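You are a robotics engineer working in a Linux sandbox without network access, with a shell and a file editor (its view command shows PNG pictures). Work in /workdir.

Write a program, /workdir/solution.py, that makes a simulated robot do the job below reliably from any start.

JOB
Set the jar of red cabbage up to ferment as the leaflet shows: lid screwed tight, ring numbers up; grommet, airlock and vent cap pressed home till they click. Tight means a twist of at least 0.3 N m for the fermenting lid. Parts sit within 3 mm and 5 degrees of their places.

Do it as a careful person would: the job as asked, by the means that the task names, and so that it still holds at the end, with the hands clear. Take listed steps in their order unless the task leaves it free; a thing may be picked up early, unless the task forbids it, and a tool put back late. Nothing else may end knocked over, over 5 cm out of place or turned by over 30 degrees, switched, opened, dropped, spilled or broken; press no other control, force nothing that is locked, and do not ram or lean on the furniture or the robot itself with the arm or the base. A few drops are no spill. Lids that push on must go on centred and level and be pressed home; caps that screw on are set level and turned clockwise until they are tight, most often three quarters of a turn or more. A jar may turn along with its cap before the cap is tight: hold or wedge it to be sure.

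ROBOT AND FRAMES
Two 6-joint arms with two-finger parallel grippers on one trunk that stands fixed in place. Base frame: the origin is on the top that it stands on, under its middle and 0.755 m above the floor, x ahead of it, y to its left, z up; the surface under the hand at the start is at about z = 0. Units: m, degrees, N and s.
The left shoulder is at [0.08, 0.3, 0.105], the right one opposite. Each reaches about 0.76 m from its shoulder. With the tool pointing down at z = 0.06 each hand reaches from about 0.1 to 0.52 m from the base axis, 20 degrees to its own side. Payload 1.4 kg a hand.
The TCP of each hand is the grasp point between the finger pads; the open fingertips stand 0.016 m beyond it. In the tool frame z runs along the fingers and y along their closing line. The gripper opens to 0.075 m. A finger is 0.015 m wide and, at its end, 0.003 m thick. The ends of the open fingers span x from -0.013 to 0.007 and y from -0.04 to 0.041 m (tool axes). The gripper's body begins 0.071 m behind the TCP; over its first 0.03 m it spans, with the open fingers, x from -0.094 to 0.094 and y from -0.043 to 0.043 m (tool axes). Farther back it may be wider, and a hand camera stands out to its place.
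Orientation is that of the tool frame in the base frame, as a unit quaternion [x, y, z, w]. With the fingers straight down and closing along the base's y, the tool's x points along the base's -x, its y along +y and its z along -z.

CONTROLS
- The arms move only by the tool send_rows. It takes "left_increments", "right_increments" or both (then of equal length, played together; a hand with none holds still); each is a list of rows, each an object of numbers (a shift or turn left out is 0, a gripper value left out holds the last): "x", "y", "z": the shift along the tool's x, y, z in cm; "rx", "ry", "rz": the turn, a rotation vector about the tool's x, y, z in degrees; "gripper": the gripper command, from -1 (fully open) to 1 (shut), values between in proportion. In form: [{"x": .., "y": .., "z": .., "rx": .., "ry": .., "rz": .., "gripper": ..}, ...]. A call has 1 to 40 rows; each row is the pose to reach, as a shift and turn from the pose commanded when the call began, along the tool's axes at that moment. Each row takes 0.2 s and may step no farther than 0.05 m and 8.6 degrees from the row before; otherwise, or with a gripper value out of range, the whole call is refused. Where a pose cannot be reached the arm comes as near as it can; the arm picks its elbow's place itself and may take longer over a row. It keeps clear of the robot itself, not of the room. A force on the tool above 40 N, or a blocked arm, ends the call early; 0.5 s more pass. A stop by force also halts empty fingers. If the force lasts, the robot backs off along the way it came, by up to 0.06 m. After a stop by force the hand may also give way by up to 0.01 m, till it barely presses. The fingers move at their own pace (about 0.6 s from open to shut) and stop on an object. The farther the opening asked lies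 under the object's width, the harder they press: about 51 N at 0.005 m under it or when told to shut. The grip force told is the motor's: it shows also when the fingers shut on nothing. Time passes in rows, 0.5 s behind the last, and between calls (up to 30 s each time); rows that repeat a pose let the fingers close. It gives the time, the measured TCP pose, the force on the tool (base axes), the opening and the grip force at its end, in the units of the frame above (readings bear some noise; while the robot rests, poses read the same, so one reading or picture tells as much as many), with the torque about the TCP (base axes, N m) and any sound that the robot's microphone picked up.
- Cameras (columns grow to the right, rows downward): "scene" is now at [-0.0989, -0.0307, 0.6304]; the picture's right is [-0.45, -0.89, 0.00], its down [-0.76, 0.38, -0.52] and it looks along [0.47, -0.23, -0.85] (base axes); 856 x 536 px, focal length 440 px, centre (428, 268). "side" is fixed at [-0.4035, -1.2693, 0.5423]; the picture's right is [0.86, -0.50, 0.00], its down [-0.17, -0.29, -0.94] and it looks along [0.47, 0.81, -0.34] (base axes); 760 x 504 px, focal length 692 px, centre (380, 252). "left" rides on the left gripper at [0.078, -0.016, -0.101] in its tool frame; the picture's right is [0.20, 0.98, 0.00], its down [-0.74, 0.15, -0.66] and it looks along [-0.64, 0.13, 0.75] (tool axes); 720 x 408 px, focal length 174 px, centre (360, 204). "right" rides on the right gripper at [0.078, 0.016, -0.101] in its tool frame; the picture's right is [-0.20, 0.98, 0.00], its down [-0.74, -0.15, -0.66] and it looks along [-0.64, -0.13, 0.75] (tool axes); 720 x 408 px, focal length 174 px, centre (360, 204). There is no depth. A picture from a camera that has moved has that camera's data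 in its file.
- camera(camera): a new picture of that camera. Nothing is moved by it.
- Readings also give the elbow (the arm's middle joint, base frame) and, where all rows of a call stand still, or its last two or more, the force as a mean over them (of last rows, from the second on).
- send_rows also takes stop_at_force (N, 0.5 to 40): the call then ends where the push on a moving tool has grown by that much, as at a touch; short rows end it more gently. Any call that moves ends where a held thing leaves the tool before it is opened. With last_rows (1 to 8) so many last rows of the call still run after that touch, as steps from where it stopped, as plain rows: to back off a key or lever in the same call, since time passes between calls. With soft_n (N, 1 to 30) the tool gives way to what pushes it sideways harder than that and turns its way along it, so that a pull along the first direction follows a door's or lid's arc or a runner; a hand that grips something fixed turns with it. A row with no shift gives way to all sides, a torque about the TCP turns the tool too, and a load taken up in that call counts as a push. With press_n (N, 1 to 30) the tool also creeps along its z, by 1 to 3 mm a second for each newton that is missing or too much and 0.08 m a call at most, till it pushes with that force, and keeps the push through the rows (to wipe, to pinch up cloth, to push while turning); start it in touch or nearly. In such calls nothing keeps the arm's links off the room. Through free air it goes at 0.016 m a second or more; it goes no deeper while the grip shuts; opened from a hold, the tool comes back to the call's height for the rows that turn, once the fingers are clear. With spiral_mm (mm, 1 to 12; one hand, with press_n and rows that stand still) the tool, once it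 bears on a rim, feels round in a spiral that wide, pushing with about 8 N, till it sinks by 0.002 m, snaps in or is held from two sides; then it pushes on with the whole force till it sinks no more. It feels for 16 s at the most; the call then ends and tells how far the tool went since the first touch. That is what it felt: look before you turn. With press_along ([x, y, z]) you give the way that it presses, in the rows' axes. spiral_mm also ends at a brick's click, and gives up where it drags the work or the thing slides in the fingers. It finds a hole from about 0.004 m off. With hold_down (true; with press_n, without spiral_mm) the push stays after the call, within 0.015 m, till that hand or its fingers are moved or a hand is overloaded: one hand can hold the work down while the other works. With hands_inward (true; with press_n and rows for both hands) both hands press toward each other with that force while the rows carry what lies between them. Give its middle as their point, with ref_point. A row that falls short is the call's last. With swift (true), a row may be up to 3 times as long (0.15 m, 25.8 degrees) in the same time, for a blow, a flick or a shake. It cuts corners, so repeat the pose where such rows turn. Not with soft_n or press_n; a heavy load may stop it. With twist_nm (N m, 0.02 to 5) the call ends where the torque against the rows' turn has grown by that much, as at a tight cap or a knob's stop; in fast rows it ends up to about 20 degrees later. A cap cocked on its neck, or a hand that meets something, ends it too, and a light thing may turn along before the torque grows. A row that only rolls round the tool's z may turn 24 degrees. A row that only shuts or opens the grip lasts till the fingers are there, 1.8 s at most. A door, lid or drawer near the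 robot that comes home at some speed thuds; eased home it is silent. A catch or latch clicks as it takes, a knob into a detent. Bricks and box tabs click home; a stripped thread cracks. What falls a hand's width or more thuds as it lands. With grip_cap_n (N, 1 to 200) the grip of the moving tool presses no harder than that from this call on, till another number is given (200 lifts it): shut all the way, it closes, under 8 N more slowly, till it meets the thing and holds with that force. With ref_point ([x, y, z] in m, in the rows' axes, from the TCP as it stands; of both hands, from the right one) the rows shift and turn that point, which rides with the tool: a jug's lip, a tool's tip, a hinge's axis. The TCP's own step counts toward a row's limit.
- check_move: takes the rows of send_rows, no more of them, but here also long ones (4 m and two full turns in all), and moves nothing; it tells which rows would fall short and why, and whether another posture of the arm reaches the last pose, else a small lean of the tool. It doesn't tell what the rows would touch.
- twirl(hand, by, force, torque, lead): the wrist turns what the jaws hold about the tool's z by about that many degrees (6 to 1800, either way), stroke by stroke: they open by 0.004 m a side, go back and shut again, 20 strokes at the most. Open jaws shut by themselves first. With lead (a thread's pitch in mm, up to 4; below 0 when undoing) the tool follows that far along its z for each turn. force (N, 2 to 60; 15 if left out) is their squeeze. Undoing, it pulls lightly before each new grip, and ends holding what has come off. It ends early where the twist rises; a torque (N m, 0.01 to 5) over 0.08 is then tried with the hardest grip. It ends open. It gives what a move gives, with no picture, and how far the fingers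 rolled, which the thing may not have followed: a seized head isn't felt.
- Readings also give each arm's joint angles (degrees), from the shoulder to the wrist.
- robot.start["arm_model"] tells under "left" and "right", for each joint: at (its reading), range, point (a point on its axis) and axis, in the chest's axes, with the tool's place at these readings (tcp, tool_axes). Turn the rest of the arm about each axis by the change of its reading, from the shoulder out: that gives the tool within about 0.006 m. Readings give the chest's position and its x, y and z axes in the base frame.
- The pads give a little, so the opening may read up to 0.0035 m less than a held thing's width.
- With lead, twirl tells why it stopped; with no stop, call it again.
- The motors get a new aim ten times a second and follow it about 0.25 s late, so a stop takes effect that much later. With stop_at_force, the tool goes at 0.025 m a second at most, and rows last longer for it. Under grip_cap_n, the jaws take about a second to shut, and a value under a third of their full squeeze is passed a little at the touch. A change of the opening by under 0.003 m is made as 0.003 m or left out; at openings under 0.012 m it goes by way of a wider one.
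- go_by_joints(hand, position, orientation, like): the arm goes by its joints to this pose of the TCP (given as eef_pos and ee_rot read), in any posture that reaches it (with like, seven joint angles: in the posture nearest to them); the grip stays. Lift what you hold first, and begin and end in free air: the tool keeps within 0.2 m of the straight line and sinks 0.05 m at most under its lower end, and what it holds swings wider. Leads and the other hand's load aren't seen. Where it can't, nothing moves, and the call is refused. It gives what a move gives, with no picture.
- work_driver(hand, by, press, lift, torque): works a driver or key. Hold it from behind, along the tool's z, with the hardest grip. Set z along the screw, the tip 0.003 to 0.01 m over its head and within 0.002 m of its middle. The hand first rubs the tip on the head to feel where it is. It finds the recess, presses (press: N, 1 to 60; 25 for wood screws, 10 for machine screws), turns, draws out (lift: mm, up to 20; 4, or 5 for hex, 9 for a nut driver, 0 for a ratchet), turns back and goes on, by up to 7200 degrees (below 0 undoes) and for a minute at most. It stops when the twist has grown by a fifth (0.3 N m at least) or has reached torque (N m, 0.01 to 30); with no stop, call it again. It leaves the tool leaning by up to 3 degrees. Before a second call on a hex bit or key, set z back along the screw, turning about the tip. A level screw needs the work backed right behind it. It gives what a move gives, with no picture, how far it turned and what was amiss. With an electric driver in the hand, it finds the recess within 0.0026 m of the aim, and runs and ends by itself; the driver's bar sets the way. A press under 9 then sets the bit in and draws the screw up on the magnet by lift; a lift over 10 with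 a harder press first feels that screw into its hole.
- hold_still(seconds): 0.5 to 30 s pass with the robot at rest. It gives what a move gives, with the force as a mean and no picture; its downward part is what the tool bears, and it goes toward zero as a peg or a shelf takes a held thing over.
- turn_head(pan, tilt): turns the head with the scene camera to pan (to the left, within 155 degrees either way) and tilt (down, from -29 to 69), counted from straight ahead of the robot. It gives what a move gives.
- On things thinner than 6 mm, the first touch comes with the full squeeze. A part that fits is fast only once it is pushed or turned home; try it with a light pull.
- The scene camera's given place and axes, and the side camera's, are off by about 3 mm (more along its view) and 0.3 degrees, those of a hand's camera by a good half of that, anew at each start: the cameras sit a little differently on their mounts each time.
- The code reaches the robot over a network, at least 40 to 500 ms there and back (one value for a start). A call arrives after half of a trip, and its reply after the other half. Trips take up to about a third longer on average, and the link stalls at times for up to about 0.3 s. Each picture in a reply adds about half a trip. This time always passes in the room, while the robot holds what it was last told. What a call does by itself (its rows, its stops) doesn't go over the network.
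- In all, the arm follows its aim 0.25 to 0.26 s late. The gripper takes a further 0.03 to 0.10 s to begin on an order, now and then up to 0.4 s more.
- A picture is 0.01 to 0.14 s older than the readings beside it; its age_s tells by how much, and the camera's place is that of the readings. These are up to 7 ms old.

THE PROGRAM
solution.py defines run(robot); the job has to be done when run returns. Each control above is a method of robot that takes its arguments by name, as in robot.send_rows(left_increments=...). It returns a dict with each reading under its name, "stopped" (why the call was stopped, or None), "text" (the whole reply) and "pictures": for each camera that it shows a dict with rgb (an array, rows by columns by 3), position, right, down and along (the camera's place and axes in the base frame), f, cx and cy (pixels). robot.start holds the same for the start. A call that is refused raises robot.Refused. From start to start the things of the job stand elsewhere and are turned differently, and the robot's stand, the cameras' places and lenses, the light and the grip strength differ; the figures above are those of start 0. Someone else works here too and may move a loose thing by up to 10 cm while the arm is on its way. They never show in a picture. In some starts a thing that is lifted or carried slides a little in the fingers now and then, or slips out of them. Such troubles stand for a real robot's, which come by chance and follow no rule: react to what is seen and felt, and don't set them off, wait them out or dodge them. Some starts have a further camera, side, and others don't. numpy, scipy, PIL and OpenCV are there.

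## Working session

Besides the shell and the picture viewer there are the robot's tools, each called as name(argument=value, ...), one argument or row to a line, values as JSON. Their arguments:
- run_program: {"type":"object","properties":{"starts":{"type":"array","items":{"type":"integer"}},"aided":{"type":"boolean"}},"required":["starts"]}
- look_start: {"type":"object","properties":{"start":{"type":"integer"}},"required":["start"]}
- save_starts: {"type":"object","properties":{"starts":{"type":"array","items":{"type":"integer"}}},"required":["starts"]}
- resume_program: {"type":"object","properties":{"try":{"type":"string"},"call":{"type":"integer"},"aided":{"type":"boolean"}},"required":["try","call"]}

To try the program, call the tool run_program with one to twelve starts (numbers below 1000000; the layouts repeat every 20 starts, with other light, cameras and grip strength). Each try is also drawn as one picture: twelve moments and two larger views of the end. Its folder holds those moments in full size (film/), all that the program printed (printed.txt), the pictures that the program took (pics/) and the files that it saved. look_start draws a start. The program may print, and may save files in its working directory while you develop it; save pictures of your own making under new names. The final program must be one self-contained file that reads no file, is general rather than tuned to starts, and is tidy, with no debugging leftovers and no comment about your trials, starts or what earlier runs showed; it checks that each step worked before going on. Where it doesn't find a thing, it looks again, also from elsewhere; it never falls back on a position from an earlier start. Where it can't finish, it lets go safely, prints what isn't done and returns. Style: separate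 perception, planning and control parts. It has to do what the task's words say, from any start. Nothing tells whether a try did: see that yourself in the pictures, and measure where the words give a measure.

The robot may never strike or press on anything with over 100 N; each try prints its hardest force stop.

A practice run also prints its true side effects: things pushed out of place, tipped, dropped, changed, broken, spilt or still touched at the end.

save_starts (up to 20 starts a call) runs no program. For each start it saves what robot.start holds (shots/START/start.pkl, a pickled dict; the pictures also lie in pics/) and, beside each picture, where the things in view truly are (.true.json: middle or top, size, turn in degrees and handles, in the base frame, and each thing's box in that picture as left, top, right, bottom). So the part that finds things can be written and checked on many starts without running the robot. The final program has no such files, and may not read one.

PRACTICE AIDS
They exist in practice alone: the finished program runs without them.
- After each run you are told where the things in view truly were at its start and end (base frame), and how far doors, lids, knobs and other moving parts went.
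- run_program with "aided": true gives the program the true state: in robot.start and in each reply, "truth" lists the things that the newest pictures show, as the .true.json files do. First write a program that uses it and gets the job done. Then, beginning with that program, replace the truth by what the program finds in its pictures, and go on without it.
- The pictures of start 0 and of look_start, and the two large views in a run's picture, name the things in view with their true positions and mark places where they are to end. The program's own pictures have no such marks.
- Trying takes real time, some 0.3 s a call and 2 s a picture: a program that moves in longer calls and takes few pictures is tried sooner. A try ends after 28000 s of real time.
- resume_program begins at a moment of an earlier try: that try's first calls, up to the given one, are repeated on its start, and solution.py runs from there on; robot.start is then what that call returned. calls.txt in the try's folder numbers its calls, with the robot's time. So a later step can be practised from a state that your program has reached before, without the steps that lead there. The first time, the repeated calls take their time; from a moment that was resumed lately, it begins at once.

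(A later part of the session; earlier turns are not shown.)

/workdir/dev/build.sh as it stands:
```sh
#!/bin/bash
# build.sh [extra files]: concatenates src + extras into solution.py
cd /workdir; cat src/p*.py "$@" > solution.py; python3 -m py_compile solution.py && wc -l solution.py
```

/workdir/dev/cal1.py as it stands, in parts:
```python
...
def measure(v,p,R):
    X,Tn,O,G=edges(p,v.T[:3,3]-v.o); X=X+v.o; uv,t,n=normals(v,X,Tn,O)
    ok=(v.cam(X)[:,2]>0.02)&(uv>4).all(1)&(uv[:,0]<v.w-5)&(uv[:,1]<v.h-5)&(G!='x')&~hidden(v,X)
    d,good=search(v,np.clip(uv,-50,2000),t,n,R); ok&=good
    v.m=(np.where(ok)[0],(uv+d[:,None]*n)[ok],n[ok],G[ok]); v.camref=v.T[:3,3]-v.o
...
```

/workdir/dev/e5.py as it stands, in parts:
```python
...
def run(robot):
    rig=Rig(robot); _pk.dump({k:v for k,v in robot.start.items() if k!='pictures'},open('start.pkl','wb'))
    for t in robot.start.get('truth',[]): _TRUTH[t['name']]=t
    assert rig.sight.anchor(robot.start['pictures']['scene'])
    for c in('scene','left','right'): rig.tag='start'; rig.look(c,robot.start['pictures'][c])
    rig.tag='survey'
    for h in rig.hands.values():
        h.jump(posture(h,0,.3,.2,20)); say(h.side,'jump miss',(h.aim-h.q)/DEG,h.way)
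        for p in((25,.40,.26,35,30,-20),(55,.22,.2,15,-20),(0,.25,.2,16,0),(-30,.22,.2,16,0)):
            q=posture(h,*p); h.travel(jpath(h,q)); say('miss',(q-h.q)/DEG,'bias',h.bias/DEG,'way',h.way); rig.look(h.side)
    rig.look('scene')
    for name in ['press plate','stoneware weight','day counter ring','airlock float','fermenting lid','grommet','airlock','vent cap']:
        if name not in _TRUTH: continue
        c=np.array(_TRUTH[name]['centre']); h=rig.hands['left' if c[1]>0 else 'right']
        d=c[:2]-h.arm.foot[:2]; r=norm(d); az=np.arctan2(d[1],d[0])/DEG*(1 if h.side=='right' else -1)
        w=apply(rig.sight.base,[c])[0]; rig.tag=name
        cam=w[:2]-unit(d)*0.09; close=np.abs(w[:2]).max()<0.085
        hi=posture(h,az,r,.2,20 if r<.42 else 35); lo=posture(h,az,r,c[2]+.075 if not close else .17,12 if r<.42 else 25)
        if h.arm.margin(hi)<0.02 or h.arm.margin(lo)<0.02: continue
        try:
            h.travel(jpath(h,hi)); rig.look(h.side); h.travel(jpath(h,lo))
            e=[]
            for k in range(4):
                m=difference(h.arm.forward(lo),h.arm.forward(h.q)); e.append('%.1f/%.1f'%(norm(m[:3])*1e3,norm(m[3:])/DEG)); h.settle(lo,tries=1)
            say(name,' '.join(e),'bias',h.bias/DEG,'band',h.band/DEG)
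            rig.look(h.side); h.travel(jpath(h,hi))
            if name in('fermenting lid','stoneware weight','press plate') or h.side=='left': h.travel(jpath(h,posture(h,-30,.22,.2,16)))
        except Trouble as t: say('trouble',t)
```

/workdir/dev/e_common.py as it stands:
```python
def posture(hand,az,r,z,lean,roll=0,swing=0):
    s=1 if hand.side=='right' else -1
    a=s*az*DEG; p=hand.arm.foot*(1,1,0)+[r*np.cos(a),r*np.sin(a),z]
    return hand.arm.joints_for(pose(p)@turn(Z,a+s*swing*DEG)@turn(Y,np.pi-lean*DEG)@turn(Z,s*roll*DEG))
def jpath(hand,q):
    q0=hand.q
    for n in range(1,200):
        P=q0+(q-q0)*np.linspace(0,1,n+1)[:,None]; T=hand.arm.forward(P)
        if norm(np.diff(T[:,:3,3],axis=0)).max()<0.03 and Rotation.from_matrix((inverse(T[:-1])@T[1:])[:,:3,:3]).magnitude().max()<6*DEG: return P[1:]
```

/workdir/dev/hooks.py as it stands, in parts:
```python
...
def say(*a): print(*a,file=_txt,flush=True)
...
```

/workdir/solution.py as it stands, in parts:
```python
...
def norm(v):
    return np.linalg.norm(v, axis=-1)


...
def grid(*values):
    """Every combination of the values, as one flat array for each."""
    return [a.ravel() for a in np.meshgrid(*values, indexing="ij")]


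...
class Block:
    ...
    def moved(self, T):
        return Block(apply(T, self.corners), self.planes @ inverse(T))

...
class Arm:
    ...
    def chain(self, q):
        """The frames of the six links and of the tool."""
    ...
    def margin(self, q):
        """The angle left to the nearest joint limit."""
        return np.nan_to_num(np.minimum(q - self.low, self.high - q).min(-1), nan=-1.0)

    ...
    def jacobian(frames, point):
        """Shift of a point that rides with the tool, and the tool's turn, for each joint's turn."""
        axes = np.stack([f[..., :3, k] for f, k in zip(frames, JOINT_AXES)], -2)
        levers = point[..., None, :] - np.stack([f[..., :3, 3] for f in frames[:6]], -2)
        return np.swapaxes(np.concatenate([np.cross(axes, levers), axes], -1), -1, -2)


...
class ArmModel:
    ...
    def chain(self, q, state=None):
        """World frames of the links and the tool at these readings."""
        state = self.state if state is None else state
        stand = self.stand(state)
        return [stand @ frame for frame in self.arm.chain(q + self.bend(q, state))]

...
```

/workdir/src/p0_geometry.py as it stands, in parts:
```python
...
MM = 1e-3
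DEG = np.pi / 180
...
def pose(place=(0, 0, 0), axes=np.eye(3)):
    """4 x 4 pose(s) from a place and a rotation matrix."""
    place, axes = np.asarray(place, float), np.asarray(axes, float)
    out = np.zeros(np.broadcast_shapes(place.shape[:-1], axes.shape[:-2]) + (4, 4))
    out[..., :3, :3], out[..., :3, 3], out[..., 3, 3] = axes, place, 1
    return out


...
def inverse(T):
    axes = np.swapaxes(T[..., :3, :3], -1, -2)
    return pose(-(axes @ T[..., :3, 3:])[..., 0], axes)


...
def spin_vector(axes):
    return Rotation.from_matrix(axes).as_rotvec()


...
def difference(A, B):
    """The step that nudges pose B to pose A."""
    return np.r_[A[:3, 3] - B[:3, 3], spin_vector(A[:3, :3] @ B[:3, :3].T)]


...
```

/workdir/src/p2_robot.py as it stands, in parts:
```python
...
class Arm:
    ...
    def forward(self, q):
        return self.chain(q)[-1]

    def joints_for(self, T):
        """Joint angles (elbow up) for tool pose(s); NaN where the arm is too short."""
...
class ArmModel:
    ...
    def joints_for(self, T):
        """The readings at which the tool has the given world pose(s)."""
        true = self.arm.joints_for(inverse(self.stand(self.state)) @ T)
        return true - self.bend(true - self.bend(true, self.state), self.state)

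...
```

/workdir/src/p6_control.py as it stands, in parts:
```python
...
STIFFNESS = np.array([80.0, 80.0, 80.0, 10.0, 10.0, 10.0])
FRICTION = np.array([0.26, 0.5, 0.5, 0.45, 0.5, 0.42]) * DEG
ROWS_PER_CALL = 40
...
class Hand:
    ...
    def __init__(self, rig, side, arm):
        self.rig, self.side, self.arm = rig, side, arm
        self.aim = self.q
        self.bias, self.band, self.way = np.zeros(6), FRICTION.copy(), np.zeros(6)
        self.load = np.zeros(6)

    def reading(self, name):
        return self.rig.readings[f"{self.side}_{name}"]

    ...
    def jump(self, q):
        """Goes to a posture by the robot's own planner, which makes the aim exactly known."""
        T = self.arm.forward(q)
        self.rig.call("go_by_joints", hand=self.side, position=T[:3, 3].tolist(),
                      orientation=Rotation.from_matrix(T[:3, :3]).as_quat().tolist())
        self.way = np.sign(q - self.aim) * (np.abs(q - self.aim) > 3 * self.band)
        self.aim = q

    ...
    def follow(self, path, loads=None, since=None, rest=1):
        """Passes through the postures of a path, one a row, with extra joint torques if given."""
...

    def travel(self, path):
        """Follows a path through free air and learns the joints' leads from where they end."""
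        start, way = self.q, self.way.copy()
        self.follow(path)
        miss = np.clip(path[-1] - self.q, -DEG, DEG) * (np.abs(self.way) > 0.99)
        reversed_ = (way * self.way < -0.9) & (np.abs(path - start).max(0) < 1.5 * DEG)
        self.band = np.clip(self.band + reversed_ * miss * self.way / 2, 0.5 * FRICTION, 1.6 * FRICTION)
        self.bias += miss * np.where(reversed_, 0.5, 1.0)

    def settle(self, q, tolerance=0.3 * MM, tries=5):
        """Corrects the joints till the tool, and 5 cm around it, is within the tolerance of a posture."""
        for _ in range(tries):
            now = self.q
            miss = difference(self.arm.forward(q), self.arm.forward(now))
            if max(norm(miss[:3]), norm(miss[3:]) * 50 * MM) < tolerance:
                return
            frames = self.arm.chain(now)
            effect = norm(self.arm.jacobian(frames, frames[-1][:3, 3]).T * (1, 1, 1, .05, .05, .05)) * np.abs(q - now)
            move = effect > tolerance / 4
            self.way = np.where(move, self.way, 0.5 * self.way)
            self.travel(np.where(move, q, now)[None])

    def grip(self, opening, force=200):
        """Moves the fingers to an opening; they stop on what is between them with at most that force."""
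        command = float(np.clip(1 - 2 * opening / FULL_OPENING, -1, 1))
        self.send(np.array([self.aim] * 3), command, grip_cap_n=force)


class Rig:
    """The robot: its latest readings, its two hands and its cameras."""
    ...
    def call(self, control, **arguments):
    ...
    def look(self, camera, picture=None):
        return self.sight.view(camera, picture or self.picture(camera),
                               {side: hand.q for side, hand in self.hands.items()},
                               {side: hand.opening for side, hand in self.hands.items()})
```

```bash
cd /workdir; cat > dev/e6.py <<'E'
def run(robot):
    rig=Rig(robot); L,R=rig.hands['left'],rig.hands['right']; D=[]
    q0={L:posture(L,0,.3,.2,25),R:posture(R,0,.4,.17,30)}
    for h in (L,R): h.jump(q0[h])
    sg=np.array([1,1,-1,1,1,1]); np.set_printoptions(formatter={'float':lambda x:'%5.2f'%x})
    def both(tag,d,cart=False,**k):
        for h in (L,R):
            aims=q0[h]+np.array(d)[:,None]*sg*DEG if not cart else h.arm.joints_for(pose(np.array(d)*MM)@h.arm.forward(q0[h]))
            st=inverse(h.arm.forward(h.aim))@h.arm.forward(aims); h.aim=aims[-1]
            k[h.side+'_increments']=[dict(zip(("x","y","z","rx","ry","rz"),r)) for r in np.c_[st[:,:3,3]*100,spin_vector(st[:,:3,:3])/DEG].tolist()]
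        r=rig.call('send_rows',**k); say(tag,*[difference(h.arm.forward(h.q),h.arm.forward(q0[h]))/np.repeat([MM,DEG],3) for h in(L,R)],L.reading('wrist_force')); return r
    for i in range(7): both('A',[-2,-2,-2,0,0])
    for i in range(6): r=both('h',[0])
    say(r['text'])
    for i in range(4): both('away',[-2,-2]); both('back',[0,0])
    for i in range(5): both('long',[-2,-2,-2]+[0]*12)
    for z in range(0,14): both('z%d'%z,[(0,0,z*.7)],True)
E
dev/build.sh dev/hooks.py dev/e_common.py dev/e6.py
```

```text
812 solution.py
```

run_program(
  starts=[0],
  aided=true,
)

```text
start 0: the program ran to its end; ended at 68 s after 42 calls; force stops 0; side effects: none; picture: runs/013_start0/film.png
truly, at the start (base frame, m): press plate middle [0.163, 0.039, 0.029], turned 141.0 degrees; stoneware weight middle [0.359, -0.071, 0.028], turned 69.0 degrees; day counter ring middle [0.288, -0.486, 0.015], turned 140.0 degrees; airlock float middle [0.201, -0.357, 0.026], turned -103.0 degrees; fermenting lid middle [0.305, 0.135, 0.037], turned -39.0 degrees; grommet middle [0.221, -0.143, 0.021], turned 6.0 degrees; airlock middle [0.246, -0.627, 0.016], turned -76.0 degrees; vent cap middle [0.426, -0.2, 0.015], turned -26.0 degrees; jar of red cabbage middle [0.3, -0.17, 0.075], turned -90.0 degrees; fermenting board middle [0.3, -0.17, 0.019], turned -90.0 degrees; candlestick middle [0.648, 0.203, 0.07], turned -88.0 degrees; dinner candle middle [0.647, 0.204, 0.238], turned 97.0 degrees; candlestick middle [0.685, 0.363, 0.07], turned -95.0 degrees; dinner candle middle [0.684, 0.365, 0.238], turned 89.0 degrees; leaflet middle [0.665, -0.1, 0.133], turned -90.0 degrees; serving turntable middle [0.58, -0.618, 0.022], turned to -0.0 degrees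 (shut 0.0, open 360.0)
truly, at the end (base frame, m): press plate middle [0.163, 0.039, 0.029], turned 141.0 degrees; stoneware weight middle [0.359, -0.071, 0.028], turned 69.0 degrees; day counter ring middle [0.288, -0.486, 0.015], turned 140.0 degrees; airlock float middle [0.201, -0.357, 0.026], turned -103.0 degrees; fermenting lid middle [0.305, 0.135, 0.037], turned -39.0 degrees; grommet middle [0.221, -0.143, 0.021], turned 6.0 degrees; airlock middle [0.246, -0.627, 0.016], turned -76.0 degrees; vent cap middle [0.426, -0.2, 0.015], turned -26.0 degrees; jar of red cabbage middle [0.3, -0.17, 0.075], turned -90.0 degrees; fermenting board middle [0.3, -0.17, 0.019], turned -90.0 degrees; leaflet middle [0.665, -0.1, 0.133], turned -90.0 degrees; dinner candle middle [0.647, 0.204, 0.238], turned 97.0 degrees; dinner candle middle [0.684, 0.365, 0.238], turned 89.0 degrees; candlestick middle [0.648, 0.203, 0.07], turned -88.0 degrees; serving turntable middle [0.58, -0.618, 0.022], turned to -0.0 degrees (shut 0.0, open 360.0); candlestick middle [0.685, 0.363, 0.07], turned -95.0 degrees
truly, parts that move: serving turntable turns from 0 (shut) to 360 (open) degrees: -0 at the start, -0 to -0 on the way, -0 at the end
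```

```bash
cd /workdir; cat runs/013_start0/log.txt
```

```text
A [-0.50 -3.00 -2.80 -0.51 -0.07 -0.35] [-2.00 -2.20  0.50 -0.47 -0.38 -0.01] [-3.4, -1.1, -2.8]
A [-0.50 -2.30 -1.00 -0.56 -0.18 -0.12] [-2.20 -1.60  1.30 -0.63 -0.38 -0.29] [-2.8, -1.7, -3.1]
A [-1.90 -2.90 -2.20 -0.53 -0.18 -0.24] [-0.20 -2.80  1.30 -0.52 -0.38 -0.26] [-4.1, 0.2, -4.2]
A [-0.60 -2.50 -0.40 -0.40 -0.07 -0.32] [-1.20 -2.50  1.80 -0.52 -0.27 -0.26] [-1.1, -1.1, -1.8]
A [-1.10 -4.20 -1.40 -0.42 -0.07 -0.21] [-0.80 -2.70  0.80 -0.41 -0.27 -0.23] [-2.7, -1.4, -3.9]
A [-0.70 -2.70 -2.00 -0.56 -0.18 -0.12] [-1.90 -4.00  1.40 -0.66 -0.38 -0.18] [-2.5, -1.0, -3.9]
A [-1.00 -2.50 -0.90 -0.58  0.04 -0.01] [-1.70 -3.20  0.70 -0.52 -0.16 -0.26] [-2.2, 0.2, -2.0]
h [-0.90 -2.30 -0.80 -0.58  0.04 -0.01] [-1.60 -3.10  0.70 -0.52 -0.16 -0.26] [-3.2, -0.3, -2.8]
h [-0.90 -2.30 -0.70 -0.58  0.04 -0.01] [-1.60 -3.00  0.70 -0.52 -0.16 -0.26] [-2.3, -1.1, -3.2]
h [-0.80 -2.30 -0.60 -0.58  0.04 -0.01] [-1.60 -3.00  0.80 -0.55 -0.27 -0.15] [-2.5, 0.6, -2.6]
h [-0.80 -2.20 -0.60 -0.58  0.04 -0.01] [-1.50 -2.90  0.80 -0.55 -0.27 -0.15] [-2.8, -0.8, -2.6]
h [-0.70 -2.20 -0.50 -0.56 -0.07 -0.12] [-1.50 -2.90  0.80 -0.55 -0.27 -0.15] [-2.9, -0.6, -2.8]
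h [-0.70 -2.20 -0.50 -0.56 -0.07 -0.12] [-1.50 -2.80  0.90 -0.55 -0.27 -0.15] [-2.6, -0.5, -3.9]
clock: 22.5
left_eef_pos: [0.3593, 0.2978, 0.1995]
left_ee_rot: [0.0, 0.976, -0.005, 0.217]
left_wrist_force: [-2.6, -0.5, -3.9]
left_mean force: [-2.27, -0.52, -2.5]
left_moment: [-0.01, -0.01, -0.03]
left_grip_width: 0.075
left_grasp_force: 0.0
left_joint angles: [0.1, -5.5, 0.0, 93.7, 66.8, 89.5, 0.3]
left_elbow: [0.0542, 0.2999, 0.3679]
right_eef_pos: [0.4585, -0.3028, 0.1709]
right_ee_rot: [0.0, 0.965, -0.005, 0.261]
right_wrist_force: [-2.6, -0.6, -1.8]
right_mean force: [-2.94, -0.38, -1.48]
right_moment: [-0.05, -0.01, -0.01]
right_grip_width: 0.075
right_grasp_force: 0.1
right_joint angles: [-0.2, 10.0, 0.0, 85.6, 54.1, 90.5, -0.2]
right_elbow: [0.126, -0.3001, 0.365]
left joints allow a turn about the tool's z of: [120.0, -120.0]
right joints allow a turn about the tool's z of: [120.0, -120.0]
chest position: [0.0001, -0.0001, 0.1051]
chest axes: [[1.0, 0.0, 0.0], [0.0, 1.0, 0.0], [0.0, 0.0, 1.0]]
head pan, tilt: [-26.7, 58.4]
away [-1.20 -15.00  1.50 -2.39 -1.60 -0.88] [ 0.10 -17.40  1.10 -2.21 -1.21 -1.07] [2.8, -0.1, 2.1]
back [ 0.30 -2.80 -2.50 -0.42  0.04 -0.21] [-1.40 -2.90  1.20 -0.44 -0.49 -0.12] [0.6, 0.9, 0.4]
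away [ 0.40 -15.60 -0.30 -2.19 -1.24 -0.72] [-0.90 -17.00  2.80 -2.32 -1.10 -1.10] [2.9, 1.6, 2.6]
back [-0.90 -4.00 -1.70 -0.65 -0.07 -0.26] [-0.10 -3.10  0.70 -0.55 -0.27 -0.15] [-1.9, -0.3, -0.9]
away [ 1.30 -15.80 -0.10 -2.30 -1.49 -0.74] [-0.30 -18.30  1.00 -2.09 -1.32 -1.04] [2.8, 0.6, 1.9]
back [-0.60 -3.70 -3.60 -0.29 -0.07 -0.30] [-0.90 -2.80  0.40 -0.55 -0.38 -0.15] [-1.6, -1.0, -3.1]
away [-0.60 -15.80 -0.70 -2.41 -1.49 -0.77] [-0.40 -17.20  0.90 -2.29 -1.10 -1.21] [2.5, 0.9, 3.4]
back [-1.00 -3.30 -1.90 -0.56 -0.07 -0.12] [-0.80 -2.70 -0.30 -0.52 -0.27 -0.26] [-2.5, -0.7, -3.1]
long [-2.00 -2.60 -1.40 -0.56 -0.07 -0.12] [-1.50 -3.50  0.70 -0.52 -0.27 -0.26] [-2.4, 0.2, -2.6]
long [-0.10 -4.00 -0.30 -0.65 -0.29 -0.26] [-0.80 -3.70 -0.50 -0.35 -0.27 -0.45] [-2.7, -1.3, -4.1]
long [-1.20 -1.90 -1.10 -0.56  0.04 -0.12] [-0.00 -3.80  0.70 -0.41 -0.38 -0.23] [-1.9, -0.3, -2.9]
long [-0.70 -1.60 -0.90 -0.31 -0.18 -0.19] [-0.00 -2.00  2.20 -0.50 -0.49  0.10] [-2.2, 0.0, -2.5]
long [-0.20 -2.20  0.60 -0.53  0.04 -0.24] [-0.80 -0.10  2.30 -0.27 -0.38 -0.31] [-1.8, -0.7, -1.5]
z0 [-0.20 -2.10  0.60 -0.53  0.04 -0.24] [-0.80 -0.10  2.40 -0.30 -0.38 -0.20] [-1.9, -0.2, -1.3]
z1 [-0.30 -1.80  0.90 -0.53  0.04 -0.24] [-0.70 -0.20  2.20 -0.27 -0.38 -0.31] [-1.2, -1.1, -2.8]
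z2 [-0.20 -1.80  0.90 -0.42  0.04 -0.21] [-0.60 -0.20  2.30 -0.27 -0.38 -0.31] [-1.9, -0.4, -3.1]
z3 [-0.20 -1.80  1.00 -0.53  0.04 -0.24] [ 0.30 -0.80  2.80 -0.27 -0.38 -0.31] [-2.0, -0.3, -3.2]
z4 [-0.10 -1.80  2.30 -0.53 -0.07 -0.24] [ 0.20 -1.00  2.80 -0.27 -0.27 -0.31] [-2.5, -0.3, -3.8]
z5 [ 0.00 -1.80  2.30 -0.42 -0.07 -0.21] [ 0.20 -1.00  2.90 -0.27 -0.38 -0.31] [-3.3, -0.6, -3.5]
z6 [-0.50 -1.60  2.40 -0.56  0.04 -0.12] [-0.50 -0.80  4.00 -0.27 -0.27 -0.31] [-2.3, -0.8, -2.8]
z7 [ 0.10 -1.60  4.30 -0.45 -0.18 -0.10] [-0.60 -1.10  4.50 -0.27 -0.27 -0.31] [-2.4, -0.5, -2.9]
z8 [ 0.20 -1.60  4.30 -0.45 -0.18 -0.10] [-0.50 -1.30  4.60 -0.27 -0.27 -0.31] [-1.6, -1.2, -2.6]
z9 [ 0.20 -1.60  4.40 -0.45 -0.18 -0.10] [-0.20 -1.10  6.00 -0.27 -0.27 -0.31] [-1.8, 0.3, -3.3]
z10 [ 0.00 -1.80  5.50 -0.42 -0.18 -0.21] [-0.40 -1.20  6.80 -0.27 -0.27 -0.31] [-3.1, -0.6, -3.1]
z11 [ 0.00 -2.20  6.40 -0.42 -0.18 -0.21] [-0.00 -0.90  8.10 -0.27 -0.27 -0.31] [-2.7, 0.2, -3.2]
z12 [ 0.10 -1.50  6.60 -0.45 -0.18 -0.10] [-0.00 -1.10  8.20 -0.27 -0.38 -0.31] [-1.3, 0.6, -2.3]
z13 [-0.90 -1.30  7.20 -0.45 -0.07 -0.10] [-0.10 -1.30  9.20 -0.27 -0.38 -0.31] [-2.6, -0.3, -3.0]
```

```bash
cd /workdir
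python3 - <<'E'
s=open('/workdir/src/p6_control.py').read()
a=s.index('    def travel(self, path):'); b=s.index('    def grip(self')
s=s[:a]+'''    def travel(self, path):
        """Follows a path through free air and learns the joints' leads from where they end."""
        self.follow(path)
        self.bias += 0.35 * np.clip(path[-1] - self.q, -DEG, DEG) * (np.abs(self.way) > 0.99)

    def settle(self, q, measure, tolerance, tries=6):
        """Corrects the posture till its error, as the rows of the measure weigh it, is within the
        tolerance. Every move scatters, so only the joints that help most are moved."""
        for _ in range(tries):
            now = self.q
            error = measure @ (q - now)
            if norm(error) < tolerance:
                return True
            options = []
            for chosen in np.transpose(grid(*[(False, True)] * 6))[1:]:
                step = np.zeros(6)
                step[chosen] = np.linalg.lstsq(measure[:, chosen], error, rcond=None)[0]
                cost = norm(error - measure @ step) ** 2 + ((measure * SCATTER * chosen) ** 2).sum()
                options.append((cost if self.arm.margin(now + step) > DEG else np.inf, step))
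            step = min(options, key=lambda option: option[0])[1]
            self.way = np.sign(step)
            self.follow((now + step)[None], rest=0)
            self.bias += 0.25 * np.clip(now + step - self.q, -DEG, DEG) * (step != 0)
        return norm(measure @ (q - self.q)) < tolerance

'''+s[b:]
s=s.replace("FRICTION = np.array([0.26, 0.5, 0.5, 0.45, 0.5, 0.42]) * DEG","FRICTION = np.array([0.25, 0.45, 0.55, 0.37, 0.42, 0.25]) * DEG\nSCATTER = np.array([0.13, 0.16, 0.25, 0.16, 0.11, 0.13]) * DEG")
s=s.replace("self.bias, self.band, self.way = np.zeros(6), FRICTION.copy(), np.zeros(6)\n        self.load = np.zeros(6)","self.bias, self.way, self.load = np.zeros((3, 6))")
s=s.replace("self.band","FRICTION")
open('/workdir/src/p6_control.py','w').write(s)
s=open('/workdir/dev/e5.py').read(); s=s[s.index('def run(robot)'):]
a=s.index("            e=[]"); b=s.index("            rig.look(h.side); h.travel(jpath(h,hi))")
s=s[:a]+'''            if name in('grommet','press plate','vent cap'):
                e=[]; F=h.arm.chain(lo); J=h.arm.jacobian(F,F[-1][:3,3]); M=np.r_[J[:2]-np.outer(J[:2,1]/J[2,1],J[2]),J[2:3]*.15,J[3:]*.012]
                for k in range(6):
                    e.append('%.2f'%(norm(M@(lo-h.q))*1e3))
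                    if h.settle(lo,M,.0004,tries=1): e.append('%.2f'%(norm(M@(lo-h.q))*1e3)); break
                say(name,' '.join(e),'bias',h.bias/DEG)
'''+s[b:]
s=s.replace("say('miss',(q-h.q)/DEG,'bias',h.bias/DEG,'way',h.way); ","")
s=s.replace("if name in('fermenting lid','stoneware weight','press plate') or h.side=='left': h.travel","if h.side=='left' and name=='fermenting lid' or h.side=='right' and name=='stoneware weight': h.travel").replace("['press plate','stoneware weight','day counter ring','airlock float','fermenting lid','grommet','airlock','vent cap']","['press plate','stoneware weight','fermenting lid','day counter ring','airlock float','grommet','airlock','vent cap']")
s=s.replace("        d=c[:2]-h.arm.foot[:2]","        o=rig.hands['right' if c[1]>0 else 'left']; pk=posture(o,-30,.22,.2,16)\n        if np.abs(o.q-pk).max()>.1: o.travel(jpath(o,pk))\n        d=c[:2]-h.arm.foot[:2]").replace("            if h.side=='left' and name=='fermenting lid' or h.side=='right' and name=='stoneware weight': h.travel(jpath(h,posture(h,-30,.22,.2,16)))\n","")
open('/workdir/dev/e5.py','w').write(s)
E
dev/build.sh dev/hooks.py dev/e_common.py dev/e5.py
```

```text
829 solution.py
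```

run_program(
  starts=[25,26,32,36,29,31,22,27],
  aided=true,
)

```text
start 25: the program ran to its end; ended at 98 s after 77 calls; force stops 0; side effects: none; picture: runs/014_start25/film.png
truly, at the start (base frame, m): press plate middle [0.196, 0.001, 0.033], turned -179.0 degrees; stoneware weight middle [0.386, 0.029, 0.028], turned -73.0 degrees; day counter ring middle [0.394, -0.088, 0.017], turned 97.0 degrees; airlock float middle [0.436, -0.2, 0.014], turned 12.0 degrees; fermenting lid middle [0.255, 0.192, 0.037], turned -103.0 degrees; grommet middle [0.161, -0.135, 0.009], turned -174.0 degrees; airlock middle [0.327, -0.25, 0.028], turned 39.0 degrees; vent cap middle [0.266, -0.298, 0.018], turned 178.0 degrees; jar of red cabbage middle [0.3, -0.07, 0.075], turned -90.0 degrees; fermenting board middle [0.3, -0.07, 0.019], turned -90.0 degrees; candlestick middle [0.675, 0.345, 0.07], turned -96.0 degrees; dinner candle middle [0.675, 0.346, 0.238], turned 88.0 degrees; candlestick middle [0.691, 0.472, 0.07], turned -82.0 degrees; dinner candle middle [0.69, 0.474, 0.238], turned 102.0 degrees; leaflet middle [0.665, 0.0, 0.133], turned -90.0 degrees; serving turntable middle [0.653, -0.59, 0.022], turned to -0.0 degrees (shut 0.0, open 360.0)
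truly, at the end (base frame, m): press plate middle [0.227, 0.078, 0.033], turned -177.0 degrees; stoneware weight middle [0.386, 0.029, 0.028], turned -73.0 degrees; day counter ring middle [0.394, -0.088, 0.017], turned 97.0 degrees; airlock float middle [0.436, -0.2, 0.014], turned 12.0 degrees; fermenting lid middle [0.255, 0.192, 0.037], turned -103.0 degrees; grommet middle [0.161, -0.135, 0.009], turned -174.0 degrees; airlock middle [0.325, -0.248, 0.028], turned 126.0 degrees; vent cap middle [0.266, -0.298, 0.018], turned 178.0 degrees; jar of red cabbage middle [0.3, -0.07, 0.075], turned -90.0 degrees; fermenting board middle [0.3, -0.07, 0.019], turned -90.0 degrees; dinner candle middle [0.675, 0.346, 0.238], turned 88.0 degrees; dinner candle middle [0.69, 0.474, 0.238], turned 102.0 degrees
truly, parts that move: serving turntable turns from 0 (shut) to 360 (open) degrees: -0 at the start, -0 to -0 on the way, -0 at the end

start 26: the program crashed; ended at 0 s after 0 calls; force stops 0; side effects: none; picture: runs/014_start26/film.png
truly, at the start (base frame, m): press plate middle [0.133, 0.166, 0.033], turned 6.0 degrees; stoneware weight middle [0.39, 0.106, 0.023], turned 62.0 degrees; day counter ring middle [0.159, -0.265, 0.017], turned -23.0 degrees; airlock float middle [0.225, -0.231, 0.026], turned 130.0 degrees; fermenting lid middle [0.263, 0.305, 0.034], turned 54.0 degrees; grommet middle [0.384, -0.107, 0.011], turned 106.0 degrees; airlock middle [0.253, -0.124, 0.028], turned 120.0 degrees; vent cap middle [0.323, -0.283, 0.018], turned -134.0 degrees; candlestick middle [0.617, 0.379, 0.07], turned -106.0 degrees; dinner candle middle [0.617, 0.38, 0.238], turned 78.0 degrees; jar of red cabbage middle [0.25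, -0.02, 0.075], turned -90.0 degrees; leaflet middle [0.615, 0.05, 0.133], turned -90.0 degrees; fermenting board middle [0.25, -0.02, 0.019], turned -90.0 degrees; dinner candle middle [0.629, 0.52, 0.238], turned 81.0 degrees; candlestick middle [0.629, 0.519, 0.07], turned -103.0 degrees; serving turntable middle [0.585, -0.609, 0.022], turned to -0.0 degrees (shut 0.0, open 360.0)
truly, at the end (base frame, m): press plate middle [0.133, 0.166, 0.033], turned 6.0 degrees; stoneware weight middle [0.39, 0.106, 0.023], turned 62.0 degrees; day counter ring middle [0.159, -0.265, 0.017], turned -23.0 degrees; airlock float middle [0.225, -0.231, 0.026], turned 130.0 degrees; fermenting lid middle [0.263, 0.305, 0.034], turned 54.0 degrees; grommet middle [0.384, -0.107, 0.011], turned 106.0 degrees; airlock middle [0.253, -0.124, 0.028], turned 120.0 degrees; vent cap middle [0.323, -0.283, 0.018], turned -134.0 degrees; candlestick middle [0.617, 0.379, 0.07], turned -106.0 degrees; dinner candle middle [0.617, 0.38, 0.238], turned 78.0 degrees; jar of red cabbage middle [0.25, -0.02, 0.075], turned -90.0 degrees; leaflet middle [0.615, 0.05, 0.133], turned -90.0 degrees; fermenting board middle [0.25, -0.02, 0.019], turned -90.0 degrees; dinner candle middle [0.629, 0.52, 0.238], turned 81.0 degrees; candlestick middle [0.629, 0.519, 0.07], turned -103.0 degrees; serving turntable middle [0.585, -0.609, 0.022], turned to -0.0 degrees (shut 0.0, open 360.0)
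truly, parts that move: serving turntable turns from 0 (shut) to 360 (open) degrees: -0 at the start, -0 to -0 on the way, -0 at the end
Traceback (most recent call last):
  File "solution.py", line 802, in run
    assert rig.sight.anchor(robot.start['pictures']['scene'])
           ~~~~~~~~~~~~~~~~^^^^^^^^^^^^^^^^^^^^^^^^^^^^^^^^^^
AssertionError

start 32: the program ran to its end; ended at 101 s after 68 calls; force stops 0; side effects: none; picture: runs/014_start32/film.png
truly, at the start (base frame, m): press plate middle [0.197, 0.197, 0.033], turned 156.0 degrees; stoneware weight middle [0.418, 0.204, 0.028], turned 61.0 degrees; day counter ring middle [0.213, -0.152, 0.017], turned -95.0 degrees; airlock float middle [0.155, -0.031, 0.01], turned -73.0 degrees; fermenting lid middle [0.253, 0.336, 0.037], turned 95.0 degrees; grommet middle [0.164, 0.077, 0.009], turned 10.0 degrees; airlock middle [0.394, -0.089, 0.028], turned -17.0 degrees; vent cap middle [0.37, -0.172, 0.018], turned 103.0 degrees; jar of red cabbage middle [0.3, 0.13, 0.075], turned -90.0 degrees; fermenting board middle [0.3, 0.13, 0.019], turned -90.0 degrees; serving turntable middle [0.632, -0.371, 0.022], turned to -0.0 degrees (shut 0.0, open 360.0); salt shaker middle [0.593, -0.474, 0.06], turned -98.0 degrees; leaflet middle [0.665, 0.2, 0.133], turned -90.0 degrees; pepper shaker middle [0.644, -0.48, 0.06], turned -98.0 degrees; candlestick middle [0.648, 0.489, 0.07], turned -83.0 degrees; dinner candle middle [0.648, 0.49, 0.238], turned 102.0 degrees
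truly, at the end (base frame, m): press plate middle [0.197, 0.197, 0.033], turned 156.0 degrees; stoneware weight middle [0.418, 0.204, 0.028], turned 61.0 degrees; day counter ring middle [0.213, -0.152, 0.017], turned -95.0 degrees; airlock float middle [0.155, -0.031, 0.01], turned -73.0 degrees; fermenting lid middle [0.253, 0.336, 0.037], turned 95.0 degrees; grommet middle [0.164, 0.077, 0.009], turned 10.0 degrees; airlock middle [0.394, -0.089, 0.028], turned -17.0 degrees; vent cap middle [0.37, -0.172, 0.018], turned 103.0 degrees; jar of red cabbage middle [0.3, 0.13, 0.075], turned -90.0 degrees; fermenting board middle [0.3, 0.13, 0.019], turned -90.0 degrees; serving turntable middle [0.632, -0.371, 0.022], turned to -0.0 degrees (shut 0.0, open 360.0); salt shaker middle [0.593, -0.474, 0.06], turned -98.0 degrees; dinner candle middle [0.648, 0.49, 0.238], turned 102.0 degrees; pepper shaker middle [0.644, -0.48, 0.06], turned -98.0 degrees; candlestick middle [0.648, 0.489, 0.07], turned -83.0 degrees
truly, parts that move: serving turntable turns from 0 (shut) to 360 (open) degrees: -0 at the start, -0 to -0 on the way, -0 at the end

start 36: the program ran to its end; ended at 111 s after 70 calls; force stops 0; side effects: none; picture: runs/014_start36/film.png
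truly, at the start (base frame, m): press plate middle [0.285, -0.083, 0.033], turned 24.0 degrees; stoneware weight middle [0.4, 0.153, 0.028], turned -164.0 degrees; day counter ring middle [0.411, -0.143, 0.017], turned -176.0 degrees; airlock float middle [0.161, -0.218, 0.01], turned -55.0 degrees; fermenting lid middle [0.28, 0.314, 0.037], turned -140.0 degrees; grommet middle [0.44, -0.012, 0.009], turned -77.0 degrees; airlock middle [0.376, -0.264, 0.028], turned -48.0 degrees; vent cap middle [0.303, -0.18, 0.018], turned 179.0 degrees; serving turntable middle [0.568, -0.433, 0.022], turned to -0.0 degrees (shut 0.0, open 360.0); jar of red cabbage middle [0.3, 0.03, 0.075], turned -90.0 degrees; salt shaker middle [0.558, -0.542, 0.06], turned -82.0 degrees; fermenting board middle [0.3, 0.03, 0.019], turned -90.0 degrees; candlestick middle [0.65, 0.455, 0.07], turned -105.0 degrees; dinner candle middle [0.65, 0.457, 0.238], turned 79.0 degrees; pepper shaker middle [0.609, -0.535, 0.06], turned -82.0 degrees; leaflet middle [0.665, 0.1, 0.133], turned -90.0 degrees
truly, at the end (base frame, m): press plate middle [0.285, -0.083, 0.033], turned 24.0 degrees; stoneware weight middle [0.4, 0.153, 0.028], turned -164.0 degrees; day counter ring middle [0.411, -0.143, 0.017], turned -176.0 degrees; airlock float middle [0.161, -0.218, 0.01], turned -55.0 degrees; fermenting lid middle [0.28, 0.314, 0.037], turned -140.0 degrees; grommet middle [0.44, -0.012, 0.009], turned -77.0 degrees; airlock middle [0.376, -0.264, 0.028], turned -48.0 degrees; vent cap middle [0.303, -0.18, 0.018], turned 179.0 degrees; jar of red cabbage middle [0.3, 0.03, 0.075], turned -90.0 degrees; fermenting board middle [0.3, 0.03, 0.019], turned -90.0 degrees; dinner candle middle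 [0.65, 0.457, 0.238], turned 79.0 degrees; serving turntable middle [0.568, -0.433, 0.022], turned to -0.0 degrees (shut 0.0, open 360.0); dinner candle middle [0.638, 0.586, 0.238], turned 91.0 degrees; candlestick middle [0.65, 0.455, 0.07], turned -105.0 degrees
truly, parts that move: serving turntable turns from 0 (shut) to 360 (open) degrees: -0 at the start, -0 to -0 on the way, -0 at the end

start 29: the program ran to its end; ended at 92 s after 76 calls; force stops 0; side effects: none; picture: runs/014_start29/film.png
truly, at the start (base frame, m): press plate middle [0.203, 0.06, 0.033], turned 171.0 degrees; stoneware weight middle [0.445, 0.172, 0.022], turned 83.0 degrees; day counter ring middle [0.246, -0.184, 0.017], turned -170.0 degrees; airlock float middle [0.23, -0.282, 0.026], turned -123.0 degrees; fermenting lid middle [0.281, 0.192, 0.037], turned 143.0 degrees; grommet middle [0.211, -0.076, 0.021], turned -19.0 degrees; airlock middle [0.096, -0.05, 0.016], turned 134.0 degrees; vent cap middle [0.389, -0.085, 0.018], turned -31.0 degrees; candlestick middle [0.63, 0.388, 0.07], turned -96.0 degrees; dinner candle middle [0.63, 0.389, 0.238], turned 88.0 degrees; jar of red cabbage middle [0.3, -0.02, 0.075], turned -90.0 degrees; fermenting board middle [0.3, -0.02, 0.019], turned -90.0 degrees; leaflet middle [0.665, 0.05, 0.133], turned -90.0 degrees; serving turntable middle [0.625, -0.556, 0.022], turned to -0.0 degrees (shut 0.0, open 360.0); candlestick middle [0.682, 0.529, 0.07], turned -88.0 degrees; dinner candle middle [0.682, 0.531, 0.238], turned 96.0 degrees
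truly, at the end (base frame, m): press plate middle [0.203, 0.06, 0.033], turned 171.0 degrees; stoneware weight middle [0.445, 0.172, 0.022], turned 83.0 degrees; day counter ring middle [0.246, -0.184, 0.017], turned -170.0 degrees; airlock float middle [0.23, -0.282, 0.026], turned -123.0 degrees; fermenting lid middle [0.281, 0.192, 0.037], turned 143.0 degrees; grommet middle [0.211, -0.076, 0.021], turned -19.0 degrees; airlock middle [0.096, -0.05, 0.016], turned 134.0 degrees; vent cap middle [0.389, -0.085, 0.018], turned -31.0 degrees; jar of red cabbage middle [0.3, -0.02, 0.075], turned -90.0 degrees; fermenting board middle [0.3, -0.02, 0.019], turned -90.0 degrees; leaflet middle [0.665, 0.05, 0.133], turned -90.0 degrees; dinner candle middle [0.63, 0.389, 0.238], turned 88.0 degrees; candlestick middle [0.63, 0.388, 0.07], turned -96.0 degrees
truly, parts that move: serving turntable turns from 0 (shut) to 360 (open) degrees: -0 at the start, -0 to -0 on the way, -0 at the end

start 31: the program ran to its end; ended at 85 s after 68 calls; force stops 0; side effects: none; picture: runs/014_start31/film.png
truly, at the start (base frame, m): press plate middle [0.15, 0.141, 0.033], turned -177.0 degrees; stoneware weight middle [0.385, 0.067, 0.024], turned 161.0 degrees; day counter ring middle [0.376, -0.2, 0.015], turned 75.0 degrees; airlock float middle [0.148, -0.365, 0.026], turned -86.0 degrees; fermenting lid middle [0.25, 0.175, 0.037], turned -90.0 degrees; grommet middle [0.306, -0.242, 0.021], turned -66.0 degrees; airlock middle [0.329, -0.474, 0.016], turned 117.0 degrees; vent cap middle [0.387, -0.324, 0.012], turned -20.0 degrees; candlestick middle [0.596, 0.314, 0.07], turned -115.0 degrees; dinner candle middle [0.597, 0.315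, 0.238], turned 70.0 degrees; jar of red cabbage middle [0.25, -0.07, 0.075], turned -90.0 degrees; fermenting board middle [0.25, -0.07, 0.019], turned -90.0 degrees; candlestick middle [0.647, 0.462, 0.07], turned -95.0 degrees; dinner candle middle [0.647, 0.464, 0.238], turned 89.0 degrees; leaflet middle [0.615, 0.0, 0.133], turned -90.0 degrees; serving turntable middle [0.602, -0.625, 0.022], turned to -0.0 degrees (shut 0.0, open 360.0)
truly, at the end (base frame, m): press plate middle [0.15, 0.141, 0.033], turned -177.0 degrees; stoneware weight middle [0.385, 0.067, 0.024], turned 161.0 degrees; day counter ring middle [0.376, -0.2, 0.015], turned 75.0 degrees; airlock float middle [0.148, -0.365, 0.026], turned -86.0 degrees; fermenting lid middle [0.25, 0.175, 0.037], turned -90.0 degrees; grommet middle [0.306, -0.242, 0.021], turned -66.0 degrees; airlock middle [0.329, -0.474, 0.016], turned 117.0 degrees; vent cap middle [0.387, -0.324, 0.012], turned -20.0 degrees; jar of red cabbage middle [0.25, -0.07, 0.075], turned -90.0 degrees; fermenting board middle [0.25, -0.07, 0.019], turned -90.0 degrees; dinner candle middle [0.597, 0.315, 0.238], turned 70.0 degrees; candlestick middle [0.596, 0.314, 0.07], turned -115.0 degrees; dinner candle middle [0.647, 0.464, 0.238], turned 89.0 degrees; leaflet middle [0.615, 0.0, 0.133], turned -90.0 degrees; serving turntable middle [0.602, -0.625, 0.022], turned to -0.0 degrees (shut 0.0, open 360.0); turntable foot middle [0.602, -0.625, 0.007], turned -103.0 degrees
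truly, parts that move: serving turntable turns from 0 (shut) to 360 (open) degrees: -0 at the start, -0 to -0 on the way, -0 at the end

start 22: the program ran to its end; ended at 107 s after 65 calls; force stops 0; side effects: none; picture: runs/014_start22/film.png
truly, at the start (base frame, m): press plate middle [0.443, 0.018, 0.028], turned -7.0 degrees; stoneware weight middle [0.402, 0.161, 0.028], turned -66.0 degrees; day counter ring middle [0.382, -0.223, 0.017], turned 83.0 degrees; airlock float middle [0.181, -0.026, 0.026], turned -6.0 degrees; fermenting lid middle [0.221, 0.323, 0.037], turned -179.0 degrees; grommet middle [0.256, -0.263, 0.021], turned 170.0 degrees; airlock middle [0.285, -0.187, 0.028], turned -110.0 degrees; vent cap middle [0.26, -0.058, 0.018], turned -128.0 degrees; serving turntable middle [0.614, -0.414, 0.022], turned to -0.0 degrees (shut 0.0, open 360.0); jar of red cabbage middle [0.3, 0.03, 0.075], turned -90.0 degrees; candlestick middle [0.667, 0.4, 0.07], turned -90.0 degrees; fermenting board middle [0.3, 0.03, 0.019], turned -90.0 degrees; dinner candle middle [0.667, 0.402, 0.238], turned 94.0 degrees; salt shaker middle [0.605, -0.523, 0.06], turned -82.0 degrees; leaflet middle [0.665, 0.1, 0.133], turned -90.0 degrees; pepper shaker middle [0.656, -0.515, 0.06], turned -82.0 degrees
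truly, at the end (base frame, m): press plate middle [0.443, 0.018, 0.028], turned -7.0 degrees; stoneware weight middle [0.402, 0.161, 0.028], turned -66.0 degrees; day counter ring middle [0.382, -0.223, 0.017], turned 83.0 degrees; airlock float middle [0.181, -0.026, 0.026], turned -6.0 degrees; fermenting lid middle [0.221, 0.323, 0.037], turned -179.0 degrees; grommet middle [0.256, -0.263, 0.021], turned 170.0 degrees; airlock middle [0.285, -0.187, 0.028], turned -110.0 degrees; vent cap middle [0.26, -0.058, 0.018], turned -128.0 degrees; jar of red cabbage middle [0.3, 0.03, 0.075], turned -90.0 degrees; fermenting board middle [0.3, 0.03, 0.019], turned -90.0 degrees; dinner candle middle [0.667, 0.402, 0.238], turned 94.0 degrees; leaflet middle [0.665, 0.1, 0.133], turned -90.0 degrees
truly, parts that move: serving turntable turns from 0 (shut) to 360 (open) degrees: -0 at the start, -0 to -0 on the way, -0 at the end

start 27: the program crashed; ended at 0 s after 0 calls; force stops 0; side effects: none; picture: runs/014_start27/film.png
truly, at the start (base frame, m): press plate middle [0.245, 0.065, 0.033], turned -90.0 degrees; stoneware weight middle [0.429, -0.016, 0.025], turned -123.0 degrees; day counter ring middle [0.171, -0.194, 0.014], turned 113.0 degrees; airlock float middle [0.312, -0.266, 0.026], turned -111.0 degrees; fermenting lid middle [0.233, 0.179, 0.037], turned -66.0 degrees; grommet middle [0.186, -0.127, 0.021], turned 5.0 degrees; airlock middle [0.483, -0.216, 0.016], turned -20.0 degrees; vent cap middle [0.395, -0.104, 0.018], turned -15.0 degrees; jar of red cabbage middle [0.3, -0.07, 0.075], turned -90.0 degrees; dinner candle middle [0.649, 0.305, 0.238], turned 66.0 degrees; candlestick middle [0.649, 0.304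, 0.07], turned -118.0 degrees; fermenting board middle [0.3, -0.07, 0.019], turned -90.0 degrees; serving turntable middle [0.65, -0.512, 0.022], turned to -0.0 degrees (shut 0.0, open 360.0); dinner candle middle [0.7, 0.489, 0.238], turned 98.0 degrees; candlestick middle [0.701, 0.488, 0.07], turned -86.0 degrees; leaflet middle [0.665, 0.0, 0.133], turned -90.0 degrees
truly, at the end (base frame, m): press plate middle [0.245, 0.065, 0.033], turned -90.0 degrees; stoneware weight middle [0.429, -0.016, 0.025], turned -123.0 degrees; day counter ring middle [0.171, -0.194, 0.014], turned 113.0 degrees; airlock float middle [0.312, -0.266, 0.026], turned -111.0 degrees; fermenting lid middle [0.233, 0.179, 0.037], turned -66.0 degrees; grommet middle [0.186, -0.127, 0.021], turned 5.0 degrees; airlock middle [0.483, -0.216, 0.016], turned -20.0 degrees; vent cap middle [0.395, -0.104, 0.018], turned -15.0 degrees; jar of red cabbage middle [0.3, -0.07, 0.075], turned -90.0 degrees; dinner candle middle [0.649, 0.305, 0.238], turned 66.0 degrees; candlestick middle [0.649, 0.304, 0.07], turned -118.0 degrees; fermenting board middle [0.3, -0.07, 0.019], turned -90.0 degrees; serving turntable middle [0.65, -0.512, 0.022], turned to -0.0 degrees (shut 0.0, open 360.0); dinner candle middle [0.7, 0.489, 0.238], turned 98.0 degrees; candlestick middle [0.701, 0.488, 0.07], turned -86.0 degrees; leaflet middle [0.665, 0.0, 0.133], turned -90.0 degrees
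truly, parts that move: serving turntable turns from 0 (shut) to 360 (open) degrees: -0 at the start, -0 to -0 on the way, -0 at the end
Traceback (most recent call last):
  File "solution.py", line 802, in run
    assert rig.sight.anchor(robot.start['pictures']['scene'])
           ~~~~~~~~~~~~~~~~^^^^^^^^^^^^^^^^^^^^^^^^^^^^^^^^^^
AssertionError
```

```bash
cd /workdir; grep -h -E "bias|troub|STOP" runs/014_*/log.txt; for d in runs/014_*; do echo $d $(stat -c %y $d/solution.py $d/log.pkl | cut -c12-19) $(grep -o "fit [0-9.]*" $d/log.txt | cut -c6-7 | tr '\n' ' '); done
```

```text
press plate 0.58 0.35 bias [ 0.06  0.05  0.27 -0.34 -0.06  0.09]
grommet 2.29 0.86 0.36 bias [ 0.08  0.08 -0.11  0.02 -0.03  0.11]
vent cap 2.23 0.99 0.30 bias [ 0.11  0.01 -0.11  0.17 -0.13  0.08]
press plate 0.52 0.51 0.41 0.45 0.41 0.36 bias [-0.07  0.21 -0.25 -0.01  0.09  0.01]
grommet 1.05 0.91 0.77 0.65 0.69 0.76 bias [-0.09 -0.2   0.04 -0.02  0.01  0.08]
vent cap 0.94 0.89 0.71 0.70 0.68 0.68 bias [ 0.04  0.    0.02 -0.06  0.02 -0.09]
press plate 1.14 0.61 0.91 0.66 0.82 0.46 bias [ 0.14 -0.05  0.16 -0.11  0.03 -0.04]
grommet 1.12 0.74 0.70 0.43 0.54 0.44 bias [-0.06  0.2  -0.23  0.03 -0.01 -0.01]
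vent cap 1.94 1.01 0.48 0.47 0.30 bias [ 0.12  0.2   0.24 -0.42  0.17 -0.04]
press plate 2.44 1.23 0.61 0.75 0.74 0.81 0.28 bias [ 0.02  0.14 -0.12 -0.09  0.1   0.03]
grommet 1.89 0.74 0.94 0.66 0.61 1.07 bias [ 0.19 -0.26  0.59 -0.28 -0.06 -0.22]
vent cap 0.43 0.40 bias [-0.18  0.21 -0.35  0.19  0.05 -0.18]
press plate 0.37 0.37 bias [ 0.12  0.03 -0.04 -0.04  0.01  0.05]
grommet 0.28 0.28 bias [ 0.04  0.    0.08 -0.1  -0.18  0.02]
vent cap 0.76 0.63 0.53 0.55 0.55 0.55 0.38 bias [-0.    0.27 -0.26  0.2  -0.04  0.02]
press plate 2.01 0.22 bias [ 0.08  0.3  -0.35  0.13 -0.11 -0.01]
trouble right hand out of reach, approached as far as the arm can
grommet 2.10 1.27 0.77 1.11 0.64 0.70 bias [ 0.26 -0.26 -1.14  0.87 -0.1   0.15]
vent cap 1.40 0.74 0.43 0.44 0.36 bias [-0.06  0.   -0.99  0.53  0.12  0.14]
runs/014_start22 22:56:33 22:59:15 .9 .6 .9 .9 .8 .9 .9 .9 .8 .9 .6 .9 .9 .9 .9 .8 .8 .8 .9 .8 .8 .8 .9 .9 .8 .7 .8 .8
runs/014_start25 22:57:40 23:00:07 .9 .9 .8 .0 .8 .9 .0 .0 .8 .9 .9 .9 .9 .7 .9 .8 .8 .9 .8 .8 .9 .9 .9 .8 .9 .9 .9 .9
runs/014_start26 22:56:35 22:56:36
runs/014_start27 22:57:39 22:57:40
runs/014_start29 22:56:35 22:59:10 .9 .9 .9 .9 .8 .9 .9 .9 .9 .0 .9 .9 .9 .7 .9 .9 .9 .8 .8 .8 .9 .9 .8 .7 .8 .7 .9 .9
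runs/014_start31 22:57:44 22:59:56 .9 .8 .9 .9 .8 .9 .0 .9 .9 .9 .9 .9 .9 .8 .9 .8 .9 .8 .8 .8 .9 .8 .0 .9 .9 .7
runs/014_start32 22:57:36 23:00:08 .9 .7 .8 .7 .7 .8 .7 .8 .8 .8 .7 .9 .8 .8 .8 .7 .8 .8 .8 .7 .7 .5 .7 .6 .8 .7 .8 .8
runs/014_start36 22:56:39 22:59:32 .9 .7 .9 .9 .8 .9 .8 .9 .8 .9 .7 .9 .8 .8 .9 .8 .9 .8 .9 .8 .9 .9 .8 .9 .9 .8 .8
```

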